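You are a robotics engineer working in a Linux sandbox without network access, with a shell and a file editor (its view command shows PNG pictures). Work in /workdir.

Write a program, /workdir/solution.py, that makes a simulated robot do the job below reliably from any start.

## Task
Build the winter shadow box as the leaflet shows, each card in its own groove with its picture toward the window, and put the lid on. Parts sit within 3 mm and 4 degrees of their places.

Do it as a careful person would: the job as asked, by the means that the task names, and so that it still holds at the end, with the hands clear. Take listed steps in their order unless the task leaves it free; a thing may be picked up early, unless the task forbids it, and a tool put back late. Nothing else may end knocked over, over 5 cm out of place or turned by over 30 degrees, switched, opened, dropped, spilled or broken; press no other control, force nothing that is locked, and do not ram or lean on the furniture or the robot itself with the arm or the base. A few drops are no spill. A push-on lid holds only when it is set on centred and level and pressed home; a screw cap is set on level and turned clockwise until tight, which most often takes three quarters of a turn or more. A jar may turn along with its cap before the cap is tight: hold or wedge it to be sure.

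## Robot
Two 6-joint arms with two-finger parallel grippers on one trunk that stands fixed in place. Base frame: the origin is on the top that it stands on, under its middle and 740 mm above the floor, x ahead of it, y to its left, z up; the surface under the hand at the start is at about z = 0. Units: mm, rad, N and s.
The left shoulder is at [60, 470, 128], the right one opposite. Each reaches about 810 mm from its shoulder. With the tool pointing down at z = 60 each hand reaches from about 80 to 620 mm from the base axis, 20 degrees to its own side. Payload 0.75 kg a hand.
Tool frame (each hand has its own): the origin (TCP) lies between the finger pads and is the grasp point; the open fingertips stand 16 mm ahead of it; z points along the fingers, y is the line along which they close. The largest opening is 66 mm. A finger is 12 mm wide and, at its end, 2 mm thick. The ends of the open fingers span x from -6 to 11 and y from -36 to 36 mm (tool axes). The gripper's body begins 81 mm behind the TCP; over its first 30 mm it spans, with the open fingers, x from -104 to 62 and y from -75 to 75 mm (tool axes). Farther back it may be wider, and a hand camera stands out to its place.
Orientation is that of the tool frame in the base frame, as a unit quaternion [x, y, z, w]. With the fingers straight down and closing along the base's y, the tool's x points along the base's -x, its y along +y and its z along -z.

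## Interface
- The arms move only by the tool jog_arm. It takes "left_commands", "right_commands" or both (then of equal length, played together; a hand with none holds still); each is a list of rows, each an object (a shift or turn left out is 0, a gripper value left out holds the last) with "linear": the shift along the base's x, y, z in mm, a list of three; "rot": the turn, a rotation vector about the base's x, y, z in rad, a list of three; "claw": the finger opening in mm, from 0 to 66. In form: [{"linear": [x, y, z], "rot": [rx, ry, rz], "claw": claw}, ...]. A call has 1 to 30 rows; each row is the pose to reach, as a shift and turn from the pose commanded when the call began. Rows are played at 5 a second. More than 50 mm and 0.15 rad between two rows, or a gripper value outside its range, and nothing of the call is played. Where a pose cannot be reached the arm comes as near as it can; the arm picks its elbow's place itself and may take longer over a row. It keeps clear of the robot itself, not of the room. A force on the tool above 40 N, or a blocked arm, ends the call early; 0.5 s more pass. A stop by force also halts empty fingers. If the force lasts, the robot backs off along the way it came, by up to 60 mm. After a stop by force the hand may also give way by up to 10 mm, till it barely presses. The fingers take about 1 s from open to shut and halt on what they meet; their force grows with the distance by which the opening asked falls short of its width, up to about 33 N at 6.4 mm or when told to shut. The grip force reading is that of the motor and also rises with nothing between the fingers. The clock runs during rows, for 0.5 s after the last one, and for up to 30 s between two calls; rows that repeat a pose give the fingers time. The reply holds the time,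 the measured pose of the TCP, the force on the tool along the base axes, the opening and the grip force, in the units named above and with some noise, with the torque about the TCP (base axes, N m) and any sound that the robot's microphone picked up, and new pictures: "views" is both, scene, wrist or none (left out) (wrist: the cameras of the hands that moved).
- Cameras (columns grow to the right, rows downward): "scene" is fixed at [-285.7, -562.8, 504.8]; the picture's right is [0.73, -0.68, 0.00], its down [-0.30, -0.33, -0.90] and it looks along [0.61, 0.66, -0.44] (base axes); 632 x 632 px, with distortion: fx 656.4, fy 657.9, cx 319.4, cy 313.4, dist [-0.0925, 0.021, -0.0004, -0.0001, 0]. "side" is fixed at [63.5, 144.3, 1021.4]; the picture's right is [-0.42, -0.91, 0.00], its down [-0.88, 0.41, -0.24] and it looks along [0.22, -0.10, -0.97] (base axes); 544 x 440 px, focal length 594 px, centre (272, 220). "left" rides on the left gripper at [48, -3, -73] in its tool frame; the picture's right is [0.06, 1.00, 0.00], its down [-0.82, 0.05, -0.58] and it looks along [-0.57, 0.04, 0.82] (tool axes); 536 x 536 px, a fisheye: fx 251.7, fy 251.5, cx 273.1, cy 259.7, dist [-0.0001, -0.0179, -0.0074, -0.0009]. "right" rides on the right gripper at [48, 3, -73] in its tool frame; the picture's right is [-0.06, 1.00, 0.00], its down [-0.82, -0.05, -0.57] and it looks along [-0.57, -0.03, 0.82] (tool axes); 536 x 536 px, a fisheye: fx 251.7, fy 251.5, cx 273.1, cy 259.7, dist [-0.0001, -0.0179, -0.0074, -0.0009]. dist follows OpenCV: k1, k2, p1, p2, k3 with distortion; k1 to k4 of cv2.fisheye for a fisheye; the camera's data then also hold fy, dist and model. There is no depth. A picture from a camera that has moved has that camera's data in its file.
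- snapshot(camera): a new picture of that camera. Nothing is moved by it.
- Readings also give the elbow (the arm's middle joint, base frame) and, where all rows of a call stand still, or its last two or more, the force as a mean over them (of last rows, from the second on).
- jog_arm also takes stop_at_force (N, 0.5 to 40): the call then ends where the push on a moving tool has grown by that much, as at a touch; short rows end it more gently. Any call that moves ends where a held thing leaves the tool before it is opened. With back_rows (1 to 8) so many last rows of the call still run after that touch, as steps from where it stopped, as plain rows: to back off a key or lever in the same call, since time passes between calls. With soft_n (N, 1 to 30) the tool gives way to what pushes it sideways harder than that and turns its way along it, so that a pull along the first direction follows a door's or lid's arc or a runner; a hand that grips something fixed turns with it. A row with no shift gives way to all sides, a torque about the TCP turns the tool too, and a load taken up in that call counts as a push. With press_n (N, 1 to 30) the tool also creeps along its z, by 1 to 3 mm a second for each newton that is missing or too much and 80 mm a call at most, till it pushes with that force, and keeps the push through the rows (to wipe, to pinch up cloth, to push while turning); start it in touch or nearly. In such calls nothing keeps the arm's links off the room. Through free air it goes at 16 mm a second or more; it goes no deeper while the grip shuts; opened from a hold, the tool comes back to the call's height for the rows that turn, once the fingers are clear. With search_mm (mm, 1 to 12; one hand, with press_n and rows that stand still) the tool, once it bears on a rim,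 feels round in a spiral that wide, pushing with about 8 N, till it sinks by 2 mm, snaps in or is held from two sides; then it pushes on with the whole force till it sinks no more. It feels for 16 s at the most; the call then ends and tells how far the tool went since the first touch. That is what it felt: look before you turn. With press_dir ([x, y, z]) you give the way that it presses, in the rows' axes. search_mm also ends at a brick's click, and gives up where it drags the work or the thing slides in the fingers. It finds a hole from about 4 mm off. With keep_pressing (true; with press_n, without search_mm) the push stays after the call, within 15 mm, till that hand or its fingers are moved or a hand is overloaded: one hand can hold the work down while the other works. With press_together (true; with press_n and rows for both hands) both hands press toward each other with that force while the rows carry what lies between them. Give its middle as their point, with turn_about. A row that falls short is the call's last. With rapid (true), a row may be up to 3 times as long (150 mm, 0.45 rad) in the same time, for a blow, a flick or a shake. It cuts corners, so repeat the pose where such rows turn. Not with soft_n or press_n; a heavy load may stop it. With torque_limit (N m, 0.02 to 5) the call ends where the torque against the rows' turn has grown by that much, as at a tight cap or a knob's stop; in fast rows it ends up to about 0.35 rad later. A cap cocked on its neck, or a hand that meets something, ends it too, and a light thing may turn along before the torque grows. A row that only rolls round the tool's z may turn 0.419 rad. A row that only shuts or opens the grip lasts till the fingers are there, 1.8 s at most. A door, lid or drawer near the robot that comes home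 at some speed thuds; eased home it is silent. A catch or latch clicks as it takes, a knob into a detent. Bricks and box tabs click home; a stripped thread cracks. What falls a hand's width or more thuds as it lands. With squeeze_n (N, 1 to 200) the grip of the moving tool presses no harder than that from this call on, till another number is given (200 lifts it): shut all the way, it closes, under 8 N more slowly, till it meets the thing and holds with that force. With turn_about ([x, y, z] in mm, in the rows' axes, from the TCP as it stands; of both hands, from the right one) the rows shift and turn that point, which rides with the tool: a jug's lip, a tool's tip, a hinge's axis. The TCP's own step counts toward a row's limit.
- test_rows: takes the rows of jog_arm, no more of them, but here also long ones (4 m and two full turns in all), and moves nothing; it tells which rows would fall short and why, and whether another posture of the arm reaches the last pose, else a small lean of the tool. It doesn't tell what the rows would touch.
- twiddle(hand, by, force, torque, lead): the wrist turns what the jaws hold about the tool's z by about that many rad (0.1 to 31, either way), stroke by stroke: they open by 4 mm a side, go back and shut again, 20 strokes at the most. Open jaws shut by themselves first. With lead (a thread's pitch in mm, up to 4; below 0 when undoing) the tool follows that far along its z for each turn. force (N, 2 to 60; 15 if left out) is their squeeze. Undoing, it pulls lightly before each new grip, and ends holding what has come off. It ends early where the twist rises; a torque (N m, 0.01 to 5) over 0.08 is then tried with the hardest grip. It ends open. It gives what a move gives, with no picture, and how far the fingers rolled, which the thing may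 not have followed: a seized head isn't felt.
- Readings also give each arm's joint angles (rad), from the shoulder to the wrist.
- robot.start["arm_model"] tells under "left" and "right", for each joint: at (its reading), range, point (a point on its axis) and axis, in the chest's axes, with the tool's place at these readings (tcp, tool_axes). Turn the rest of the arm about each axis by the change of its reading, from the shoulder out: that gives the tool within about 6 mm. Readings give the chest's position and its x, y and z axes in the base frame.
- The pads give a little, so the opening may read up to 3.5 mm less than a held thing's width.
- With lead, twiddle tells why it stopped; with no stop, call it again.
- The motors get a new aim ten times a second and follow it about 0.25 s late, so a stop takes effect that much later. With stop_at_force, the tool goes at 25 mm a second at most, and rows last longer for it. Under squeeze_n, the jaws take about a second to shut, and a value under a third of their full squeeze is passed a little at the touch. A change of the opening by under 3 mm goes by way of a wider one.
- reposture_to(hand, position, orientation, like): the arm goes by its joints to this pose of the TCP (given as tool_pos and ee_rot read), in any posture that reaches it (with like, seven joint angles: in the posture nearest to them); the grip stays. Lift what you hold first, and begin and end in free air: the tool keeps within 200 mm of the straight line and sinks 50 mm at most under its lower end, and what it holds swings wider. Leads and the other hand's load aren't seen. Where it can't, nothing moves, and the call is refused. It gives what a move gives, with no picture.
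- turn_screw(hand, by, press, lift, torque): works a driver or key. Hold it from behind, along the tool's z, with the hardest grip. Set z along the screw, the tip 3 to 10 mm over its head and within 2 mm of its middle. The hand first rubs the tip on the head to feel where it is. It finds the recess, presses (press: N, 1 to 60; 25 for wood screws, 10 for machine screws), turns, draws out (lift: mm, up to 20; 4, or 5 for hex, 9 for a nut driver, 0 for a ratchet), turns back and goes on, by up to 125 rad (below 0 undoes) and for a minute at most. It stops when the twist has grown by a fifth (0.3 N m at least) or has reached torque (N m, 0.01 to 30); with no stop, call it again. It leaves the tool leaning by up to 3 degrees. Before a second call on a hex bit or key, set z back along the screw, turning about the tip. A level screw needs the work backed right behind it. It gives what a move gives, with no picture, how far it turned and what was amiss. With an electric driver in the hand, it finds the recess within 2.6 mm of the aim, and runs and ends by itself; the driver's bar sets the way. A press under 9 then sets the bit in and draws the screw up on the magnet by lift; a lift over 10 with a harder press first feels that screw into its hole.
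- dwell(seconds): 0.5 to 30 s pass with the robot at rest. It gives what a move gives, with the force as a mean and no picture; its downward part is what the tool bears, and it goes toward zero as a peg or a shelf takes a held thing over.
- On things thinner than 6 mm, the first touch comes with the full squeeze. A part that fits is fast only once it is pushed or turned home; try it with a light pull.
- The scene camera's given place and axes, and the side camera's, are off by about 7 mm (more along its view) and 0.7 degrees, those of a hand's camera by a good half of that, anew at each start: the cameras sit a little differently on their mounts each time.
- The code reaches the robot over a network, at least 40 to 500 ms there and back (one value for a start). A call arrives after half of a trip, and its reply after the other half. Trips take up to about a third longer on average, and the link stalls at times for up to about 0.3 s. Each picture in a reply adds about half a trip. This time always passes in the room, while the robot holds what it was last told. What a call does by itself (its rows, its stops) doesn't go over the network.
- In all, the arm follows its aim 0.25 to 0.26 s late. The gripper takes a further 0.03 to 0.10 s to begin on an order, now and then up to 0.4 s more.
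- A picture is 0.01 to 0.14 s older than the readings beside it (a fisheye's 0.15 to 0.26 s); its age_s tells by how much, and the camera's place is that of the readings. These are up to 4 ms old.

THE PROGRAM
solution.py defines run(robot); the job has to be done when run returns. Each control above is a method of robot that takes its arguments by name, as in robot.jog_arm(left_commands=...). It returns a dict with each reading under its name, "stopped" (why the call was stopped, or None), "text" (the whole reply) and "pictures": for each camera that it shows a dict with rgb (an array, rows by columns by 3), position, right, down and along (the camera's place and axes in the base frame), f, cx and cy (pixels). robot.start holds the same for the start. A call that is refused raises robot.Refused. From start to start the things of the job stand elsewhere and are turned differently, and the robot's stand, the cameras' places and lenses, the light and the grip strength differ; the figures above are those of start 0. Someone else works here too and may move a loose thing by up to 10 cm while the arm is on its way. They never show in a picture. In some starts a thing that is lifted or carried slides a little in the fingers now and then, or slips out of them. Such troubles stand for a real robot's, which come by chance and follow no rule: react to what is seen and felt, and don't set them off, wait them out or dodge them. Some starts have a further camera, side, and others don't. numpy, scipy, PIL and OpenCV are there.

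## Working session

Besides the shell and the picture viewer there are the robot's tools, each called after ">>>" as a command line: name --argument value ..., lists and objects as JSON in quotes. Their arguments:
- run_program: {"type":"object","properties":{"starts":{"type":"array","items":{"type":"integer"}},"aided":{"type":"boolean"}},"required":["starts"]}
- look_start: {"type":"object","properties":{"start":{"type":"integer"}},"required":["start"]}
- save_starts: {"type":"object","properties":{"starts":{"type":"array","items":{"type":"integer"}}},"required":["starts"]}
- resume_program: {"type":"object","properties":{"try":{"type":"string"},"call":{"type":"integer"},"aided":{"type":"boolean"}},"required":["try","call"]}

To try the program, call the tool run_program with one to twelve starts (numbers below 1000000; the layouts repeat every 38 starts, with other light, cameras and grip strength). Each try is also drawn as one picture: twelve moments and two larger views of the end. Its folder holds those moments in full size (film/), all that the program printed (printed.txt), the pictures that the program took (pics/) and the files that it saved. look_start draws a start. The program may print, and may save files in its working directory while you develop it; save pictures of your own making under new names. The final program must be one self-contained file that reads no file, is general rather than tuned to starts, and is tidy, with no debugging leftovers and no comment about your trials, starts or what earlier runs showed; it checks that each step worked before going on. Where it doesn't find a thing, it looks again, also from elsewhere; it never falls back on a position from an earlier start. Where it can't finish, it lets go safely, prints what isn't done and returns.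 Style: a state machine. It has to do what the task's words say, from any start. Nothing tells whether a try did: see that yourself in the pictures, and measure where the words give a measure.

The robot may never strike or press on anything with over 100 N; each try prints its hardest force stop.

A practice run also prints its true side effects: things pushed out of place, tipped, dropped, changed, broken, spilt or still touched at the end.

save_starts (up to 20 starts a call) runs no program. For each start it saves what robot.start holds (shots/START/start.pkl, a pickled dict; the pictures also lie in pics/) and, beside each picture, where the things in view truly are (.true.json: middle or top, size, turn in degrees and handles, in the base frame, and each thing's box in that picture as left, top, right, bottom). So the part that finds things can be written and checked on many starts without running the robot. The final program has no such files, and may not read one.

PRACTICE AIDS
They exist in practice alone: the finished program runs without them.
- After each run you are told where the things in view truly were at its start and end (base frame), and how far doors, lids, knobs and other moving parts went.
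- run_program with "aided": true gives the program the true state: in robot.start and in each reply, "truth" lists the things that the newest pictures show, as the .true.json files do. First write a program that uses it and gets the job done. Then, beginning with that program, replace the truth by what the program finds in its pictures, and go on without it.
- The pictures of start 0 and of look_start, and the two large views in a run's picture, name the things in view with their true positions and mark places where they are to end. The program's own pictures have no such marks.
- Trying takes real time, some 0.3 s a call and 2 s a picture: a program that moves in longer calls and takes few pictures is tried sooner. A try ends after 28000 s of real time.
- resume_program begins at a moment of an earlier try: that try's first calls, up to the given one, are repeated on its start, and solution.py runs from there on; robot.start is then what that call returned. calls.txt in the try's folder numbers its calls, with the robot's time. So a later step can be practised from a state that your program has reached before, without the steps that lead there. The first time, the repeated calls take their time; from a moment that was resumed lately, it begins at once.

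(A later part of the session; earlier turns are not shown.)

>>> run_program --starts '[112,113,114,115,116,117,118,119,120,121,122,123]'

```text
start 112: the program ran to its end; ended at 789 s after 373 calls; force stops 0; side effects: none; picture: runs/037_start112/film.png
truly, at the start (base frame, mm): shadow box case middle [258.0, 79.0, 66.0], turned -179.0 degrees; foil card middle [285.0, 297.0, 61.0], turned -81.0 degrees; sky card middle [372.0, -87.0, 61.0], turned -74.0 degrees; mountain card middle [166.0, 279.0, 61.0], turned -81.0 degrees; forest card middle [448.0, -65.0, 61.0], turned -74.0 degrees; village card middle [245.0, 291.0, 61.0], turned -81.0 degrees; snowman card middle [334.0, -99.0, 61.0], turned -74.0 degrees; tree card middle [410.0, -76.0, 61.0], turned -74.0 degrees; arch card middle [206.0, 285.0, 61.0], turned -81.0 degrees; shadow box lid middle [226.0, -267.0, 17.0], turned 10.0 degrees; slotted rack middle [227.0, 288.0, 10.0], turned -81.0 degrees; slotted rack middle [390.0, -82.0, 10.0], turned -74.0 degrees; leaflet middle [629.0, 81.0, 131.0], turned -89.0 degrees; letter u block middle [272.0, -381.0, 12.0], turned -93.0 degrees; lock bar middle [387.0, -374.0, 10.0], turned -90.0 degrees
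truly, at the end (base frame, mm): shadow box case middle [259.0, 79.0, 66.0], turned -179.0 degrees; foil card middle [260.0, 41.0, 74.0], turned -179.0 degrees; sky card middle [260.0, 52.0, 74.0], turned -179.0 degrees; mountain card middle [259.0, 62.0, 74.0], turned -179.0 degrees; forest card middle [259.0, 73.0, 74.0], turned -179.0 degrees; village card middle [259.0, 85.0, 74.0], turned -179.0 degrees; snowman card middle [259.0, 95.0, 74.0], turned -179.0 degrees; tree card middle [258.0, 106.0, 74.0], turned -179.0 degrees; arch card middle [258.0, 118.0, 74.0], turned -179.0 degrees; shadow box lid middle [258.0, 79.0, 144.0], turned 1.0 degrees; letter i block middle [270.0, -504.0, 12.0], turned -90.0 degrees; letter r block middle [272.0, -443.0, 12.0], turned -97.0 degrees; letter e block middle [351.0, -500.0, 12.0], turned -92.0 degrees; spacing block middle [347.0, -443.0, 9.0], turned -95.0 degrees; letter u block middle [272.0, -381.0, 12.0], turned -93.0 degrees; letter h block middle [427.0, -501.0, 12.0], turned -91.0 degrees
The shadow box is built and closed.

start 113: the program ran to its end; ended at 758 s after 384 calls; force stops 0; side effects: none; picture: runs/037_start113/film.png
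truly, at the start (base frame, mm): shadow box case middle [267.0, 96.0, 67.0], turned -106.0 degrees; foil card middle [334.0, 338.0, 61.0], turned -57.0 degrees; sky card middle [262.0, -82.0, 61.0], turned -93.0 degrees; mountain card middle [233.0, 273.0, 61.0], turned -57.0 degrees; forest card middle [342.0, -86.0, 61.0], turned -93.0 degrees; village card middle [300.0, 316.0, 61.0], turned -57.0 degrees; snowman card middle [222.0, -80.0, 61.0], turned -93.0 degrees; tree card middle [302.0, -84.0, 61.0], turned -93.0 degrees; arch card middle [266.0, 294.0, 61.0], turned -57.0 degrees; shadow box lid middle [438.0, -249.0, 17.0], turned -7.0 degrees; slotted rack middle [281.0, -83.0, 10.0], turned -93.0 degrees; slotted rack middle [284.0, 306.0, 10.0], turned -57.0 degrees; leaflet middle [565.0, 119.0, 131.0], turned -90.0 degrees; lock bar middle [337.0, -374.0, 10.0], turned -90.0 degrees; letter u block middle [222.0, -381.0, 12.0], turned -93.0 degrees
truly, at the end (base frame, mm): shadow box case middle [268.0, 97.0, 67.0], turned -106.0 degrees; foil card middle [305.0, 86.0, 75.0], turned -106.0 degrees; sky card middle [295.0, 89.0, 75.0], turned -106.0 degrees; mountain card middle [284.0, 92.0, 75.0], turned -106.0 degrees; forest card middle [274.0, 95.0, 75.0], turned -106.0 degrees; village card middle [263.0, 98.0, 75.0], turned -106.0 degrees; snowman card middle [252.0, 101.0, 75.0], turned -106.0 degrees; tree card middle [242.0, 104.0, 75.0], turned -106.0 degrees; arch card middle [232.0, 107.0, 75.0], turned -106.0 degrees; shadow box lid middle [268.0, 97.0, 145.0], turned 74.0 degrees; letter i block middle [220.0, -504.0, 12.0], turned -90.0 degrees; letter e block middle [301.0, -500.0, 12.0], turned -92.0 degrees; letter r block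 middle [222.0, -443.0, 12.0], turned -97.0 degrees; spacing block middle [297.0, -443.0, 9.0], turned -95.0 degrees; letter u block middle [222.0, -381.0, 12.0], turned -93.0 degrees; letter h block middle [377.0, -501.0, 12.0], turned -91.0 degrees
setback: the lid does not go into the case
The shadow box is built and closed.

start 114: the program ran to its end; ended at 894 s after 397 calls; force stops 0; side effects: none; picture: runs/037_start114/film.png
truly, at the start (base frame, mm): shadow box case middle [263.0, 97.0, 67.0], turned 82.0 degrees; foil card middle [344.0, 322.0, 61.0], turned -82.0 degrees; sky card middle [284.0, -89.0, 61.0], turned -90.0 degrees; mountain card middle [225.0, 306.0, 61.0], turned -82.0 degrees; forest card middle [364.0, -89.0, 61.0], turned -90.0 degrees; village card middle [305.0, 317.0, 61.0], turned -82.0 degrees; snowman card middle [244.0, -90.0, 61.0], turned -90.0 degrees; tree card middle [324.0, -89.0, 61.0], turned -90.0 degrees; arch card middle [265.0, 311.0, 61.0], turned -82.0 degrees; shadow box lid middle [179.0, -256.0, 17.0], turned 16.0 degrees; slotted rack middle [303.0, -89.0, 10.0], turned -90.0 degrees; leaflet middle [558.0, 18.0, 131.0], turned -92.0 degrees; slotted rack middle [286.0, 314.0, 10.0], turned -82.0 degrees; lock bar middle [337.0, -374.0, 10.0], turned -90.0 degrees; letter u block middle [222.0, -381.0, 12.0], turned -93.0 degrees; letter e block middle [376.0, -442.0, 12.0], turned -87.0 degrees
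truly, at the end (base frame, mm): shadow box case middle [265.0, 95.0, 67.0], turned 81.0 degrees; foil card middle [227.0, 102.0, 75.0], turned 81.0 degrees; sky card middle [239.0, 99.0, 75.0], turned 81.0 degrees; mountain card middle [249.0, 98.0, 75.0], turned 80.0 degrees; forest card middle [259.0, 96.0, 75.0], turned 80.0 degrees; village card middle [271.0, 94.0, 75.0], turned 80.0 degrees; snowman card middle [281.0, 92.0, 75.0], turned 81.0 degrees; tree card middle [293.0, 91.0, 75.0], turned 80.0 degrees; arch card middle [304.0, 89.0, 75.0], turned 81.0 degrees; shadow box lid middle [265.0, 95.0, 145.0], turned 81.0 degrees; letter i block middle [220.0, -504.0, 12.0], turned -90.0 degrees; letter e block middle [301.0, -500.0, 12.0], turned -92.0 degrees; letter r block middle [222.0, -443.0, 12.0], turned -97.0 degrees; spacing block middle [297.0, -443.0, 9.0], turned -95.0 degrees; letter h block middle [377.0, -501.0, 12.0], turned -91.0 degrees; letter u block middle [222.0, -381.0, 12.0], turned -93.0 degrees
setback: the lid does not go into the case
The shadow box is built and closed.

start 115: the program ran to its end; ended at 873 s after 400 calls; force stops 0; side effects: none; picture: runs/037_start115/film.png
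truly, at the start (base frame, mm): shadow box case middle [293.0, 112.0, 67.0], turned 172.0 degrees; foil card middle [232.0, 294.0, 61.0], turned -80.0 degrees; sky card middle [210.0, -74.0, 61.0], turned -96.0 degrees; mountain card middle [113.0, 273.0, 61.0], turned -80.0 degrees; forest card middle [289.0, -82.0, 61.0], turned -96.0 degrees; village card middle [192.0, 287.0, 61.0], turned -80.0 degrees; snowman card middle [170.0, -70.0, 61.0], turned -96.0 degrees; tree card middle [250.0, -78.0, 61.0], turned -96.0 degrees; arch card middle [153.0, 280.0, 61.0], turned -80.0 degrees; shadow box lid middle [338.0, -264.0, 17.0], turned 90.0 degrees; slotted rack middle [228.0, -76.0, 10.0], turned -96.0 degrees; leaflet middle [565.0, 126.0, 131.0], turned -86.0 degrees; slotted rack middle [174.0, 284.0, 10.0], turned -80.0 degrees; lock bar middle [337.0, -374.0, 10.0], turned -90.0 degrees; letter u block middle [222.0, -381.0, 12.0], turned -93.0 degrees; letter e block middle [376.0, -442.0, 12.0], turned -87.0 degrees
truly, at the end (base frame, mm): shadow box case middle [293.0, 111.0, 67.0], turned 172.0 degrees; foil card middle [287.0, 73.0, 75.0], turned 172.0 degrees; sky card middle [290.0, 85.0, 75.0], turned 172.0 degrees; mountain card middle [290.0, 96.0, 75.0], turned 172.0 degrees; forest card middle [293.0, 106.0, 75.0], turned 172.0 degrees; village card middle [294.0, 117.0, 75.0], turned 172.0 degrees; snowman card middle [295.0, 128.0, 75.0], turned 172.0 degrees; tree card middle [297.0, 139.0, 75.0], turned 172.0 degrees; arch card middle [299.0, 150.0, 75.0], turned 172.0 degrees; shadow box lid middle [293.0, 111.0, 145.0], turned 172.0 degrees; letter i block middle [220.0, -504.0, 12.0], turned -90.0 degrees; letter e block middle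 [301.0, -500.0, 12.0], turned -92.0 degrees; letter r block middle [222.0, -443.0, 12.0], turned -97.0 degrees; spacing block middle [297.0, -443.0, 9.0], turned -95.0 degrees; letter u block middle [222.0, -381.0, 12.0], turned -93.0 degrees; letter h block middle [377.0, -501.0, 12.0], turned -91.0 degrees
setback: the lid is not where it was
setback: the lid does not go into the case
setback: stopped in row 25 (right hand): the held thing left the tool; the commanded pose is now the measured one
setback: the lid is not where it was
The shadow box is built and closed.

start 116: the program ran to its end; ended at 623 s after 321 calls; force stops 0; side effects: none; picture: runs/037_start116/film.png
truly, at the start (base frame, mm): shadow box case middle [254.0, 87.0, 67.0], turned -87.0 degrees; foil card middle [375.0, 285.0, 61.0], turned -120.0 degrees; sky card middle [263.0, -87.0, 61.0], turned -90.0 degrees; mountain card middle [271.0, 346.0, 61.0], turned -120.0 degrees; forest card middle [343.0, -87.0, 61.0], turned -90.0 degrees; village card middle [340.0, 306.0, 61.0], turned -120.0 degrees; snowman card middle [224.0, -87.0, 61.0], turned -90.0 degrees; tree card middle [304.0, -87.0, 61.0], turned -90.0 degrees; arch card middle [306.0, 326.0, 61.0], turned -120.0 degrees; shadow box lid middle [350.0, -259.0, 17.0], turned -8.0 degrees; slotted rack middle [282.0, -87.0, 10.0], turned -90.0 degrees; slotted rack middle [325.0, 315.0, 10.0], turned -120.0 degrees; leaflet middle [555.0, 26.0, 131.0], turned -93.0 degrees; lock bar middle [337.0, -374.0, 10.0], turned -90.0 degrees; letter u block middle [222.0, -381.0, 12.0], turned -93.0 degrees
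truly, at the end (base frame, mm): shadow box case middle [254.0, 87.0, 67.0], turned -86.0 degrees; foil card middle [292.0, 90.0, 75.0], turned -86.0 degrees; sky card middle [282.0, 89.0, 75.0], turned -86.0 degrees; mountain card middle [271.0, 88.0, 75.0], turned -86.0 degrees; forest card middle [259.0, 88.0, 75.0], turned -86.0 degrees; village card middle [248.0, 87.0, 75.0], turned -86.0 degrees; snowman card middle [237.0, 86.0, 75.0], turned -86.0 degrees; tree card middle [227.0, 86.0, 75.0], turned -86.0 degrees; arch card middle [216.0, 85.0, 75.0], turned -86.0 degrees; shadow box lid middle [254.0, 87.0, 145.0], turned -86.0 degrees; letter i block middle [220.0, -504.0, 12.0], turned -90.0 degrees; letter e block middle [301.0, -500.0, 12.0], turned -92.0 degrees; letter r block middle [222.0, -443.0, 12.0], turned -97.0 degrees; spacing block middle [297.0, -443.0, 9.0], turned -95.0 degrees; letter u block middle [222.0, -381.0, 12.0], turned -93.0 degrees; letter h block middle [377.0, -501.0, 12.0], turned -91.0 degrees
setback: the lid is not home
The shadow box is built and closed.

start 117: the program ran to its end; ended at 657 s after 345 calls; force stops 0; side effects: none; picture: runs/037_start117/film.png
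truly, at the start (base frame, mm): shadow box case middle [399.0, 145.0, 67.0], turned 21.0 degrees; foil card middle [294.0, 331.0, 61.0], turned -105.0 degrees; sky card middle [272.0, -26.0, 61.0], turned -90.0 degrees; mountain card middle [178.0, 362.0, 61.0], turned -105.0 degrees; forest card middle [352.0, -26.0, 61.0], turned -90.0 degrees; village card middle [255.0, 341.0, 61.0], turned -105.0 degrees; snowman card middle [232.0, -27.0, 61.0], turned -90.0 degrees; tree card middle [312.0, -26.0, 61.0], turned -90.0 degrees; arch card middle [216.0, 351.0, 61.0], turned -105.0 degrees; shadow box lid middle [335.0, -210.0, 17.0], turned -105.0 degrees; slotted rack middle [291.0, -26.0, 10.0], turned -90.0 degrees; slotted rack middle [237.0, 346.0, 10.0], turned -105.0 degrees; leaflet middle [626.0, 70.0, 131.0], turned -90.0 degrees; lock bar middle [387.0, -324.0, 10.0], turned -90.0 degrees; letter u block middle [272.0, -331.0, 12.0], turned -93.0 degrees; spacing block middle [347.0, -393.0, 9.0], turned -95.0 degrees
truly, at the end (base frame, mm): shadow box case middle [398.0, 144.0, 67.0], turned 21.0 degrees; foil card middle [384.0, 180.0, 75.0], turned 21.0 degrees; sky card middle [388.0, 170.0, 75.0], turned 21.0 degrees; mountain card middle [392.0, 159.0, 75.0], turned 21.0 degrees; forest card middle [396.0, 150.0, 75.0], turned 21.0 degrees; village card middle [400.0, 139.0, 75.0], turned 21.0 degrees; snowman card middle [404.0, 128.0, 75.0], turned 21.0 degrees; tree card middle [408.0, 118.0, 75.0], turned 21.0 degrees; arch card middle [412.0, 108.0, 75.0], turned 21.0 degrees; shadow box lid middle [399.0, 144.0, 145.0], turned 21.0 degrees; letter i block middle [270.0, -454.0, 12.0], turned -90.0 degrees; letter r block middle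 [272.0, -393.0, 12.0], turned -97.0 degrees; letter e block middle [352.0, -450.0, 12.0], turned -92.0 degrees; steel chase middle [312.0, -610.0, 8.0], turned -90.0 degrees; slotted rack middle [234.0, 346.0, 10.0], turned -105.0 degrees; spacing block middle [347.0, -393.0, 9.0], turned -95.0 degrees
The shadow box is built and closed.

start 118: the program ran to its end; ended at 700 s after 324 calls; force stops 0; side effects: none; picture: runs/037_start118/film.png
truly, at the start (base frame, mm): shadow box case middle [219.0, 98.0, 67.0], turned -93.0 degrees; foil card middle [346.0, 288.0, 61.0], turned -120.0 degrees; sky card middle [263.0, -84.0, 61.0], turned -87.0 degrees; mountain card middle [243.0, 348.0, 61.0], turned -120.0 degrees; forest card middle [342.0, -79.0, 61.0], turned -87.0 degrees; village card middle [312.0, 308.0, 61.0], turned -120.0 degrees; snowman card middle [223.0, -86.0, 61.0], turned -87.0 degrees; tree card middle [303.0, -82.0, 61.0], turned -87.0 degrees; arch card middle [277.0, 328.0, 61.0], turned -120.0 degrees; shadow box lid middle [334.0, -257.0, 17.0], turned 166.0 degrees; slotted rack middle [281.0, -83.0, 10.0], turned -87.0 degrees; slotted rack middle [296.0, 317.0, 10.0], turned -120.0 degrees; leaflet middle [559.0, 92.0, 131.0], turned -89.0 degrees; lock bar middle [337.0, -374.0, 10.0], turned -90.0 degrees; letter u block middle [222.0, -381.0, 12.0], turned -93.0 degrees; letter e block middle [376.0, -442.0, 12.0], turned -87.0 degrees
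truly, at the end (base frame, mm): shadow box case middle [219.0, 99.0, 67.0], turned -92.0 degrees; foil card middle [257.0, 97.0, 75.0], turned -92.0 degrees; sky card middle [247.0, 98.0, 75.0], turned -92.0 degrees; mountain card middle [236.0, 98.0, 75.0], turned -92.0 degrees; forest card middle [225.0, 99.0, 75.0], turned -92.0 degrees; village card middle [214.0, 99.0, 75.0], turned -92.0 degrees; snowman card middle [203.0, 99.0, 75.0], turned -92.0 degrees; tree card middle [192.0, 99.0, 75.0], turned -92.0 degrees; arch card middle [181.0, 100.0, 75.0], turned -92.0 degrees; shadow box lid middle [219.0, 98.0, 145.0], turned -92.0 degrees; letter i block middle [220.0, -504.0, 12.0], turned -90.0 degrees; letter e block middle [302.0, -500.0, 12.0], turned -92.0 degrees; letter r block middle [222.0, -443.0, 12.0], turned -97.0 degrees; spacing block middle [297.0, -443.0, 9.0], turned -95.0 degrees; letter u block middle [222.0, -381.0, 12.0], turned -93.0 degrees; letter h block middle [377.0, -501.0, 12.0], turned -91.0 degrees
The shadow box is built and closed.

start 119: the program ran to its end; ended at 611 s after 312 calls; force stops 0; side effects: none; picture: runs/037_start119/film.png
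truly, at the start (base frame, mm): shadow box case middle [215.0, 97.0, 67.0], turned 24.0 degrees; foil card middle [258.0, 292.0, 61.0], turned -113.0 degrees; sky card middle [264.0, -80.0, 61.0], turned -85.0 degrees; mountain card middle [147.0, 339.0, 61.0], turned -113.0 degrees; forest card middle [343.0, -73.0, 61.0], turned -85.0 degrees; village card middle [221.0, 308.0, 61.0], turned -113.0 degrees; snowman card middle [224.0, -84.0, 61.0], turned -85.0 degrees; tree card middle [304.0, -76.0, 61.0], turned -85.0 degrees; arch card middle [184.0, 324.0, 61.0], turned -113.0 degrees; shadow box lid middle [81.0, -142.0, 15.0], turned 160.0 degrees; slotted rack middle [282.0, -78.0, 10.0], turned -85.0 degrees; leaflet middle [556.0, 9.0, 131.0], turned -93.0 degrees; slotted rack middle [204.0, 315.0, 10.0], turned -113.0 degrees; lock bar middle [337.0, -374.0, 10.0], turned -90.0 degrees; letter u block middle [222.0, -381.0, 12.0], turned -93.0 degrees; letter e block middle [376.0, -442.0, 12.0], turned -87.0 degrees
truly, at the end (base frame, mm): shadow box case middle [216.0, 97.0, 67.0], turned 23.0 degrees; foil card middle [200.0, 133.0, 75.0], turned 23.0 degrees; sky card middle [205.0, 123.0, 75.0], turned 23.0 degrees; mountain card middle [209.0, 113.0, 75.0], turned 23.0 degrees; forest card middle [213.0, 102.0, 75.0], turned 23.0 degrees; village card middle [218.0, 92.0, 75.0], turned 23.0 degrees; snowman card middle [223.0, 82.0, 75.0], turned 23.0 degrees; tree card middle [226.0, 72.0, 75.0], turned 23.0 degrees; arch card middle [230.0, 62.0, 75.0], turned 23.0 degrees; shadow box lid middle [216.0, 97.0, 145.0], turned -157.0 degrees; letter i block middle [220.0, -504.0, 12.0], turned -90.0 degrees; letter e block middle [301.0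, -500.0, 12.0], turned -92.0 degrees; letter r block middle [222.0, -443.0, 12.0], turned -97.0 degrees; spacing block middle [297.0, -443.0, 9.0], turned -95.0 degrees; letter u block middle [222.0, -381.0, 12.0], turned -93.0 degrees; letter h block middle [377.0, -501.0, 12.0], turned -91.0 degrees
The shadow box is built and closed.

start 120: the program ran to its end; ended at 527 s after 298 calls; force stops 0; side effects: none; picture: runs/037_start120/film.png
truly, at the start (base frame, mm): shadow box case middle [393.0, 146.0, 67.0], turned -95.0 degrees; foil card middle [365.0, 365.0, 61.0], turned -81.0 degrees; sky card middle [192.0, 78.0, 60.0], turned -101.0 degrees; mountain card middle [247.0, 346.0, 61.0], turned -81.0 degrees; forest card middle [271.0, 62.0, 62.0], turned -101.0 degrees; village card middle [326.0, 359.0, 61.0], turned -81.0 degrees; snowman card middle [153.0, 86.0, 59.0], turned -101.0 degrees; tree card middle [231.0, 70.0, 61.0], turned -101.0 degrees; arch card middle [286.0, 353.0, 61.0], turned -81.0 degrees; shadow box lid middle [216.0, -111.0, 17.0], turned 13.0 degrees; letter i block middle [270.0, -454.0, 12.0], turned -90.0 degrees; letter e block middle [351.0, -450.0, 12.0], turned -92.0 degrees; letter r block middle [272.0, -393.0, 12.0], turned -97.0 degrees; spacing block middle [347.0, -393.0, 9.0], turned -95.0 degrees; slotted rack middle [308.0, 356.0, 10.0], turned -81.0 degrees; letter h block middle [427.0, -451.0, 12.0], turned -91.0 degrees
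truly, at the end (base frame, mm): shadow box case middle [394.0, 146.0, 67.0], turned -95.0 degrees; foil card middle [432.0, 143.0, 75.0], turned -95.0 degrees; sky card middle [421.0, 143.0, 75.0], turned -95.0 degrees; mountain card middle [411.0, 144.0, 75.0], turned -95.0 degrees; forest card middle [400.0, 145.0, 75.0], turned -95.0 degrees; village card middle [389.0, 147.0, 75.0], turned -95.0 degrees; snowman card middle [377.0, 148.0, 75.0], turned -95.0 degrees; tree card middle [367.0, 149.0, 75.0], turned -95.0 degrees; arch card middle [356.0, 150.0, 75.0], turned -95.0 degrees; shadow box lid middle [394.0, 146.0, 145.0], turned -95.0 degrees; letter i block middle [270.0, -454.0, 12.0], turned -90.0 degrees; letter r block middle [272.0, -393.0, 12.0], turned -97.0 degrees; letter e block middle [351.0, -450.0, 12.0], turned -92.0 degrees; steel chase middle [312.0, -610.0, 8.0], turned -90.0 degrees; spacing block middle [347.0, -393.0, 9.0], turned -95.0 degrees; slotted rack middle [304.0, 356.0, 10.0], turned -81.0 degrees
The shadow box is built and closed.

start 121: the program ran to its end; ended at 848 s after 356 calls; force stops 0; side effects: none; picture: runs/037_start121/film.png
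truly, at the start (base frame, mm): shadow box case middle [411.0, 141.0, 67.0], turned 103.0 degrees; foil card middle [290.0, 309.0, 61.0], turned -80.0 degrees; sky card middle [190.0, 94.0, 60.0], turned -112.0 degrees; mountain card middle [172.0, 288.0, 61.0], turned -80.0 degrees; forest card middle [265.0, 63.0, 61.0], turned -112.0 degrees; village card middle [251.0, 302.0, 61.0], turned -80.0 degrees; snowman card middle [153.0, 109.0, 59.0], turned -112.0 degrees; tree card middle [227.0, 79.0, 61.0], turned -112.0 degrees; arch card middle [211.0, 295.0, 61.0], turned -80.0 degrees; shadow box lid middle [293.0, -194.0, 17.0], turned -46.0 degrees; slotted rack middle [232.0, 299.0, 10.0], turned -80.0 degrees; letter i block middle [270.0, -454.0, 12.0], turned -90.0 degrees; letter e block middle [351.0, -450.0, 12.0], turned -92.0 degrees; letter r block middle [272.0, -393.0, 12.0], turned -97.0 degrees; spacing block middle [347.0, -393.0, 9.0], turned -95.0 degrees; letter h block middle [427.0, -451.0, 12.0], turned -91.0 degrees
truly, at the end (base frame, mm): shadow box case middle [411.0, 145.0, 67.0], turned 104.0 degrees; foil card middle [373.0, 136.0, 75.0], turned 104.0 degrees; sky card middle [384.0, 138.0, 75.0], turned 104.0 degrees; mountain card middle [395.0, 141.0, 75.0], turned 104.0 degrees; forest card middle [405.0, 143.0, 75.0], turned 104.0 degrees; village card middle [416.0, 146.0, 75.0], turned 104.0 degrees; snowman card middle [427.0, 149.0, 75.0], turned 104.0 degrees; tree card middle [437.0, 151.0, 75.0], turned 104.0 degrees; arch card middle [448.0, 154.0, 75.0], turned 104.0 degrees; shadow box lid middle [411.0, 145.0, 145.0], turned 104.0 degrees; letter i block middle [270.0, -454.0, 12.0], turned -90.0 degrees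; letter r block middle [272.0, -393.0, 12.0], turned -97.0 degrees; letter e block middle [351.0, -450.0, 12.0], turned -92.0 degrees; steel chase middle [312.0, -610.0, 8.0], turned -90.0 degrees; spacing block middle [347.0, -393.0, 9.0], turned -95.0 degrees; letter u block middle [272.0, -331.0, 12.0], turned -93.0 degrees
The shadow box is built and closed.

start 122: the program ran to its end; ended at 878 s after 395 calls; force stops 0; side effects: none; picture: runs/037_start122/film.png
truly, at the start (base frame, mm): shadow box case middle [211.0, 98.0, 67.0], turned 106.0 degrees; foil card middle [349.0, 293.0, 61.0], turned -102.0 degrees; sky card middle [212.0, -95.0, 61.0], turned -86.0 degrees; mountain card middle [232.0, 318.0, 61.0], turned -102.0 degrees; forest card middle [292.0, -90.0, 61.0], turned -86.0 degrees; village card middle [310.0, 301.0, 61.0], turned -102.0 degrees; snowman card middle [172.0, -98.0, 61.0], turned -86.0 degrees; tree card middle [252.0, -93.0, 61.0], turned -86.0 degrees; arch card middle [271.0, 310.0, 61.0], turned -102.0 degrees; shadow box lid middle [268.0, -260.0, 17.0], turned -17.0 degrees; slotted rack middle [292.0, 305.0, 10.0], turned -102.0 degrees; slotted rack middle [231.0, -94.0, 10.0], turned -86.0 degrees; leaflet middle [556.0, 171.0, 131.0], turned -88.0 degrees; lock bar middle [337.0, -374.0, 10.0], turned -90.0 degrees; letter u block middle [222.0, -381.0, 12.0], turned -93.0 degrees
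truly, at the end (base frame, mm): shadow box case middle [212.0, 98.0, 67.0], turned 106.0 degrees; foil card middle [174.0, 88.0, 75.0], turned 106.0 degrees; sky card middle [185.0, 91.0, 75.0], turned 106.0 degrees; mountain card middle [196.0, 94.0, 75.0], turned 106.0 degrees; forest card middle [206.0, 97.0, 75.0], turned 106.0 degrees; village card middle [217.0, 100.0, 75.0], turned 106.0 degrees; snowman card middle [228.0, 103.0, 75.0], turned 106.0 degrees; tree card middle [238.0, 106.0, 75.0], turned 106.0 degrees; arch card middle [248.0, 109.0, 75.0], turned 106.0 degrees; shadow box lid middle [212.0, 98.0, 145.0], turned -74.0 degrees; letter i block middle [220.0, -504.0, 12.0], turned -90.0 degrees; letter e block middle [301.0, -500.0, 12.0], turned -92.0 degrees; letter r block middle [222.0, -443.0, 12.0], turned -97.0 degrees; spacing block middle [297.0, -443.0, 9.0], turned -95.0 degrees; letter u block middle [222.0, -381.0, 12.0], turned -93.0 degrees; letter h block middle [377.0, -501.0, 12.0], turned -91.0 degrees
setback: cannot make out the card in the other hand
setback: the lid is not where it was
The shadow box is built and closed.

start 123: the program ran to its end; ended at 590 s after 315 calls; force stops 0; side effects: none; picture: runs/037_start123/film.png
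truly, at the start (base frame, mm): shadow box case middle [199.0, 93.0, 67.0], turned -56.0 degrees; foil card middle [261.0, 315.0, 61.0], turned -74.0 degrees; sky card middle [247.0, -95.0, 61.0], turned -89.0 degrees; mountain card middle [146.0, 281.0, 61.0], turned -74.0 degrees; forest card middle [327.0, -94.0, 61.0], turned -89.0 degrees; village card middle [222.0, 304.0, 61.0], turned -74.0 degrees; snowman card middle [207.0, -95.0, 61.0], turned -89.0 degrees; tree card middle [287.0, -94.0, 61.0], turned -89.0 degrees; arch card middle [184.0, 293.0, 61.0], turned -74.0 degrees; shadow box lid middle [123.0, -255.0, 16.0], turned -1.0 degrees; slotted rack middle [265.0, -95.0, 10.0], turned -89.0 degrees; slotted rack middle [205.0, 299.0, 10.0], turned -74.0 degrees; leaflet middle [581.0, 84.0, 131.0], turned -91.0 degrees; lock bar middle [337.0, -374.0, 10.0], turned -90.0 degrees; letter u block middle [222.0, -381.0, 12.0], turned -93.0 degrees; letter e block middle [376.0, -442.0, 12.0], turned -87.0 degrees
truly, at the end (base frame, mm): shadow box case middle [198.0, 93.0, 67.0], turned -55.0 degrees; foil card middle [230.0, 114.0, 75.0], turned -55.0 degrees; sky card middle [221.0, 108.0, 75.0], turned -55.0 degrees; mountain card middle [212.0, 102.0, 75.0], turned -55.0 degrees; forest card middle [203.0, 96.0, 75.0], turned -55.0 degrees; village card middle [194.0, 89.0, 75.0], turned -55.0 degrees; snowman card middle [185.0, 83.0, 75.0], turned -55.0 degrees; tree card middle [176.0, 77.0, 75.0], turned -55.0 degrees; arch card middle [167.0, 71.0, 75.0], turned -55.0 degrees; shadow box lid middle [199.0, 93.0, 145.0], turned 125.0 degrees; letter i block middle [220.0, -504.0, 12.0], turned -90.0 degrees; letter e block middle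 [301.0, -500.0, 12.0], turned -92.0 degrees; letter r block middle [222.0, -443.0, 12.0], turned -97.0 degrees; spacing block middle [297.0, -443.0, 9.0], turned -95.0 degrees; letter u block middle [222.0, -381.0, 12.0], turned -93.0 degrees; letter h block middle [377.0, -501.0, 12.0], turned -91.0 degrees
The shadow box is built and closed.
```

```bash
cd /workdir && cmp solution.py v/solution_033.py && echo same; ls runs/037_start115/pics/*.png | tail -20 | xargs -n1 basename | tr '\n' ' '; python3 - <<'EOF'
import glob,cv2,numpy as np,os,json
fs=sorted(glob.glob('/workdir/runs/037_start115/pics/*.png'))[-20:]
ims=[]
for f in fs:
    im=cv2.resize(cv2.imread(f),(250,250),interpolation=cv2.INTER_AREA); p=json.load(open(f[:-4]+'.json'))['position']
    cv2.putText(im,os.path.basename(f)[:5]+' '+','.join(str(round(x)) for x in p),(3,14),0,0.45,(0,255,255),1); ims.append(im)
cv2.imwrite('/workdir/v/a.png',np.vstack([np.hstack(ims[i:i+5]) for i in range(0,20,5)]))
EOF
```

```text
same
373_right.png 375_right.png 377_right.png 381_right.png 383_right.png 385_right.png 387_right.png 389_right.png 396_right.png 399_right.png 412_right.png 419_right.png 421_right.png 423_right.png 425_right.png 427_right.png 433_right.png 435_right.png 445_right.png 450_right.png 
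```

View /workdir/v/a.png

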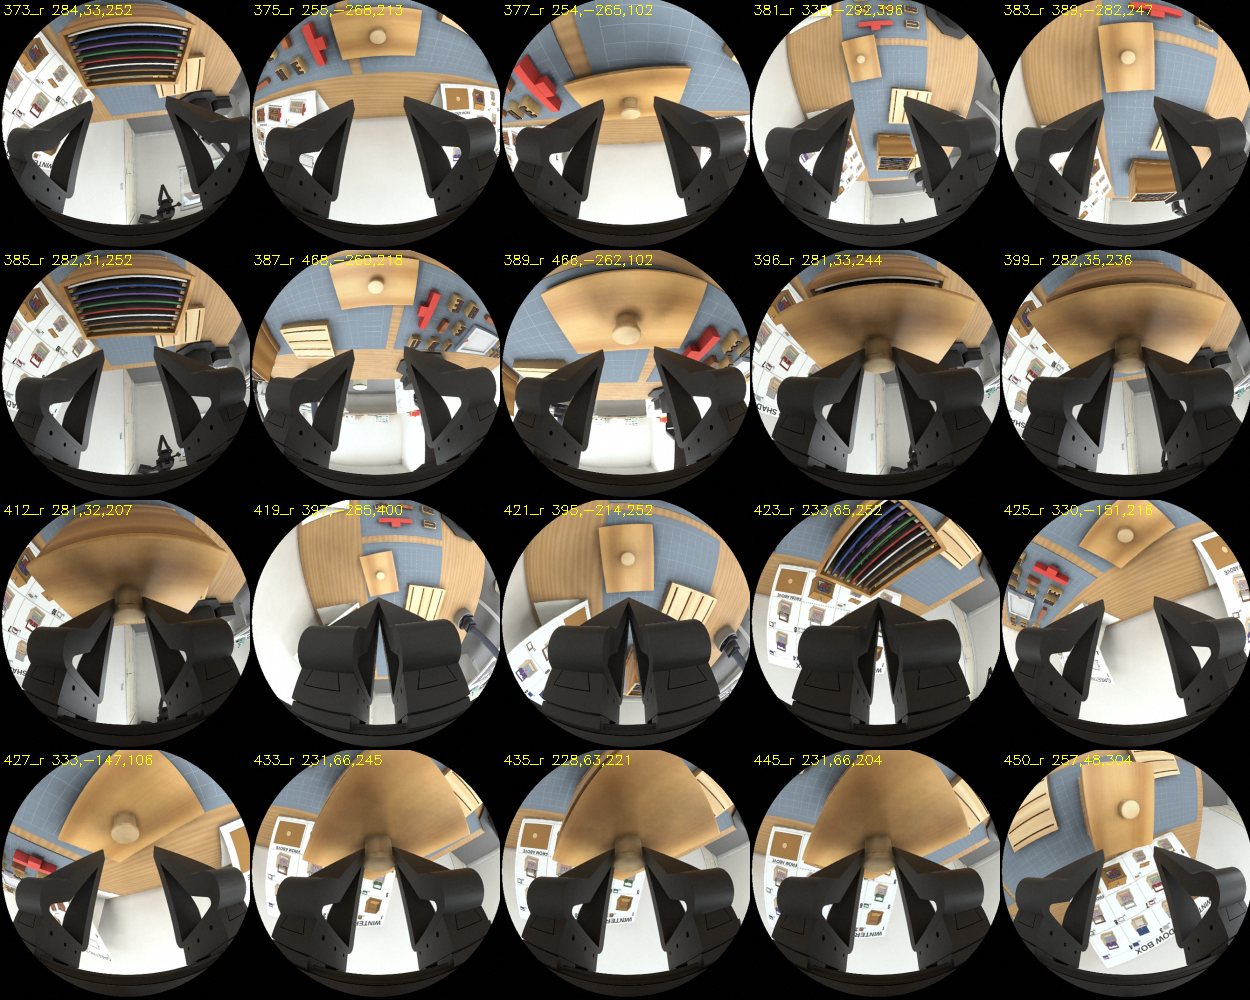

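```bash
cd /workdir && cmp solution.py v/solution_033.py && echo same && python3 -m py_compile solution.py && echo compiles && wc -l solution.py && grep -nE "open\(|pickle|np\.load|imread|imwrite|truth|#D|dev_|traceback|shout|trial|earlier run" solution.py; grep -nE "^import|^from" solution.py; sed -n 1,40p solution.py
```

```text
same
compiles
2128 solution.py
8:from collections import namedtuple
9:from contextlib import suppress
10:from itertools import product
12:import cv2
13:import numpy as np
14:from scipy.optimize import linear_sum_assignment
15:from scipy.spatial.transform import Rotation
16:from scipy.special import ndtr
"""Builds the winter shadow box: eight cards into their grooves from the back wall forward, then the lid.

The hand cameras find the case, the card racks and the lid by fitting their edges. One Kalman filter
holds these poses together with the errors of the arms' readings, so each picture also corrects the arms.
The job itself is the state machine Job at the end of the file.
"""

from collections import namedtuple
from contextlib import suppress
from itertools import product

import cv2
import numpy as np
from scipy.optimize import linear_sum_assignment
from scipy.spatial.transform import Rotation
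from scipy.special import ndtr

X, Y, Z = np.eye(3)
DEG = np.pi / 180


# ------------------------------------------------------------------ poses (4 x 4, mm)

def pose(p=(0, 0, 0), R=None):
    T = np.eye(4)
    T[:3, 3] = p
    if R is not None:
        T[:3, :3] = R
    return T


def turn(rotvec):
    return pose(R=cv2.Rodrigues(np.array(rotvec, float))[0])


def inv(T):
    return pose(-T[:3, :3].T @ T[:3, 3], T[:3, :3].T)


def apply(T, points):
```

```bash
cd /workdir && ls; ls -d */ | head -50; find . -name printed.txt | sort | tail -40
```

```text
__pycache__
exp
pics
runs
shots
solution.py
src
src_old1
src_old2
src_old3
src_old4
src_old5
src_old6
src_old7
src_old8
start0
tools
v
__pycache__/
exp/
pics/
runs/
shots/
src/
src_old1/
src_old2/
src_old3/
src_old4/
src_old5/
src_old6/
src_old7/
src_old8/
start0/
tools/
v/
./runs/032_start70/printed.txt
./runs/032_start76/printed.txt
./runs/033_start87/printed.txt
./runs/033_start88/printed.txt
./runs/033_start89/printed.txt
./runs/033_start90/printed.txt
./runs/033_start91/printed.txt
./runs/033_start92/printed.txt
./runs/033_start93/printed.txt
./runs/033_start94/printed.txt
./runs/033_start95/printed.txt
./runs/033_start96/printed.txt
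./runs/033_start97/printed.txt
./runs/033_start98/printed.txt
./runs/034_start101/printed.txt
./runs/034_start102/printed.txt
./runs/034_start103/printed.txt
./runs/034_start104/printed.txt
./runs/034_start105/printed.txt
./runs/034_start106/printed.txt
./runs/034_start107/printed.txt
./runs/034_start108/printed.txt
./runs/034_start109/printed.txt
./runs/034_start110/printed.txt
./runs/034_start111/printed.txt
./runs/034_start99/printed.txt
./runs/035_start88/printed.txt
./runs/036_start103/printed.txt
./runs/037_start112/printed.txt
./runs/037_start113/printed.txt
./runs/037_start114/printed.txt
./runs/037_start115/printed.txt
./runs/037_start116/printed.txt
./runs/037_start117/printed.txt
./runs/037_start118/printed.txt
./runs/037_start119/printed.txt
./runs/037_start120/printed.txt
./runs/037_start121/printed.txt
./runs/037_start122/printed.txt
./runs/037_start123/printed.txt
```

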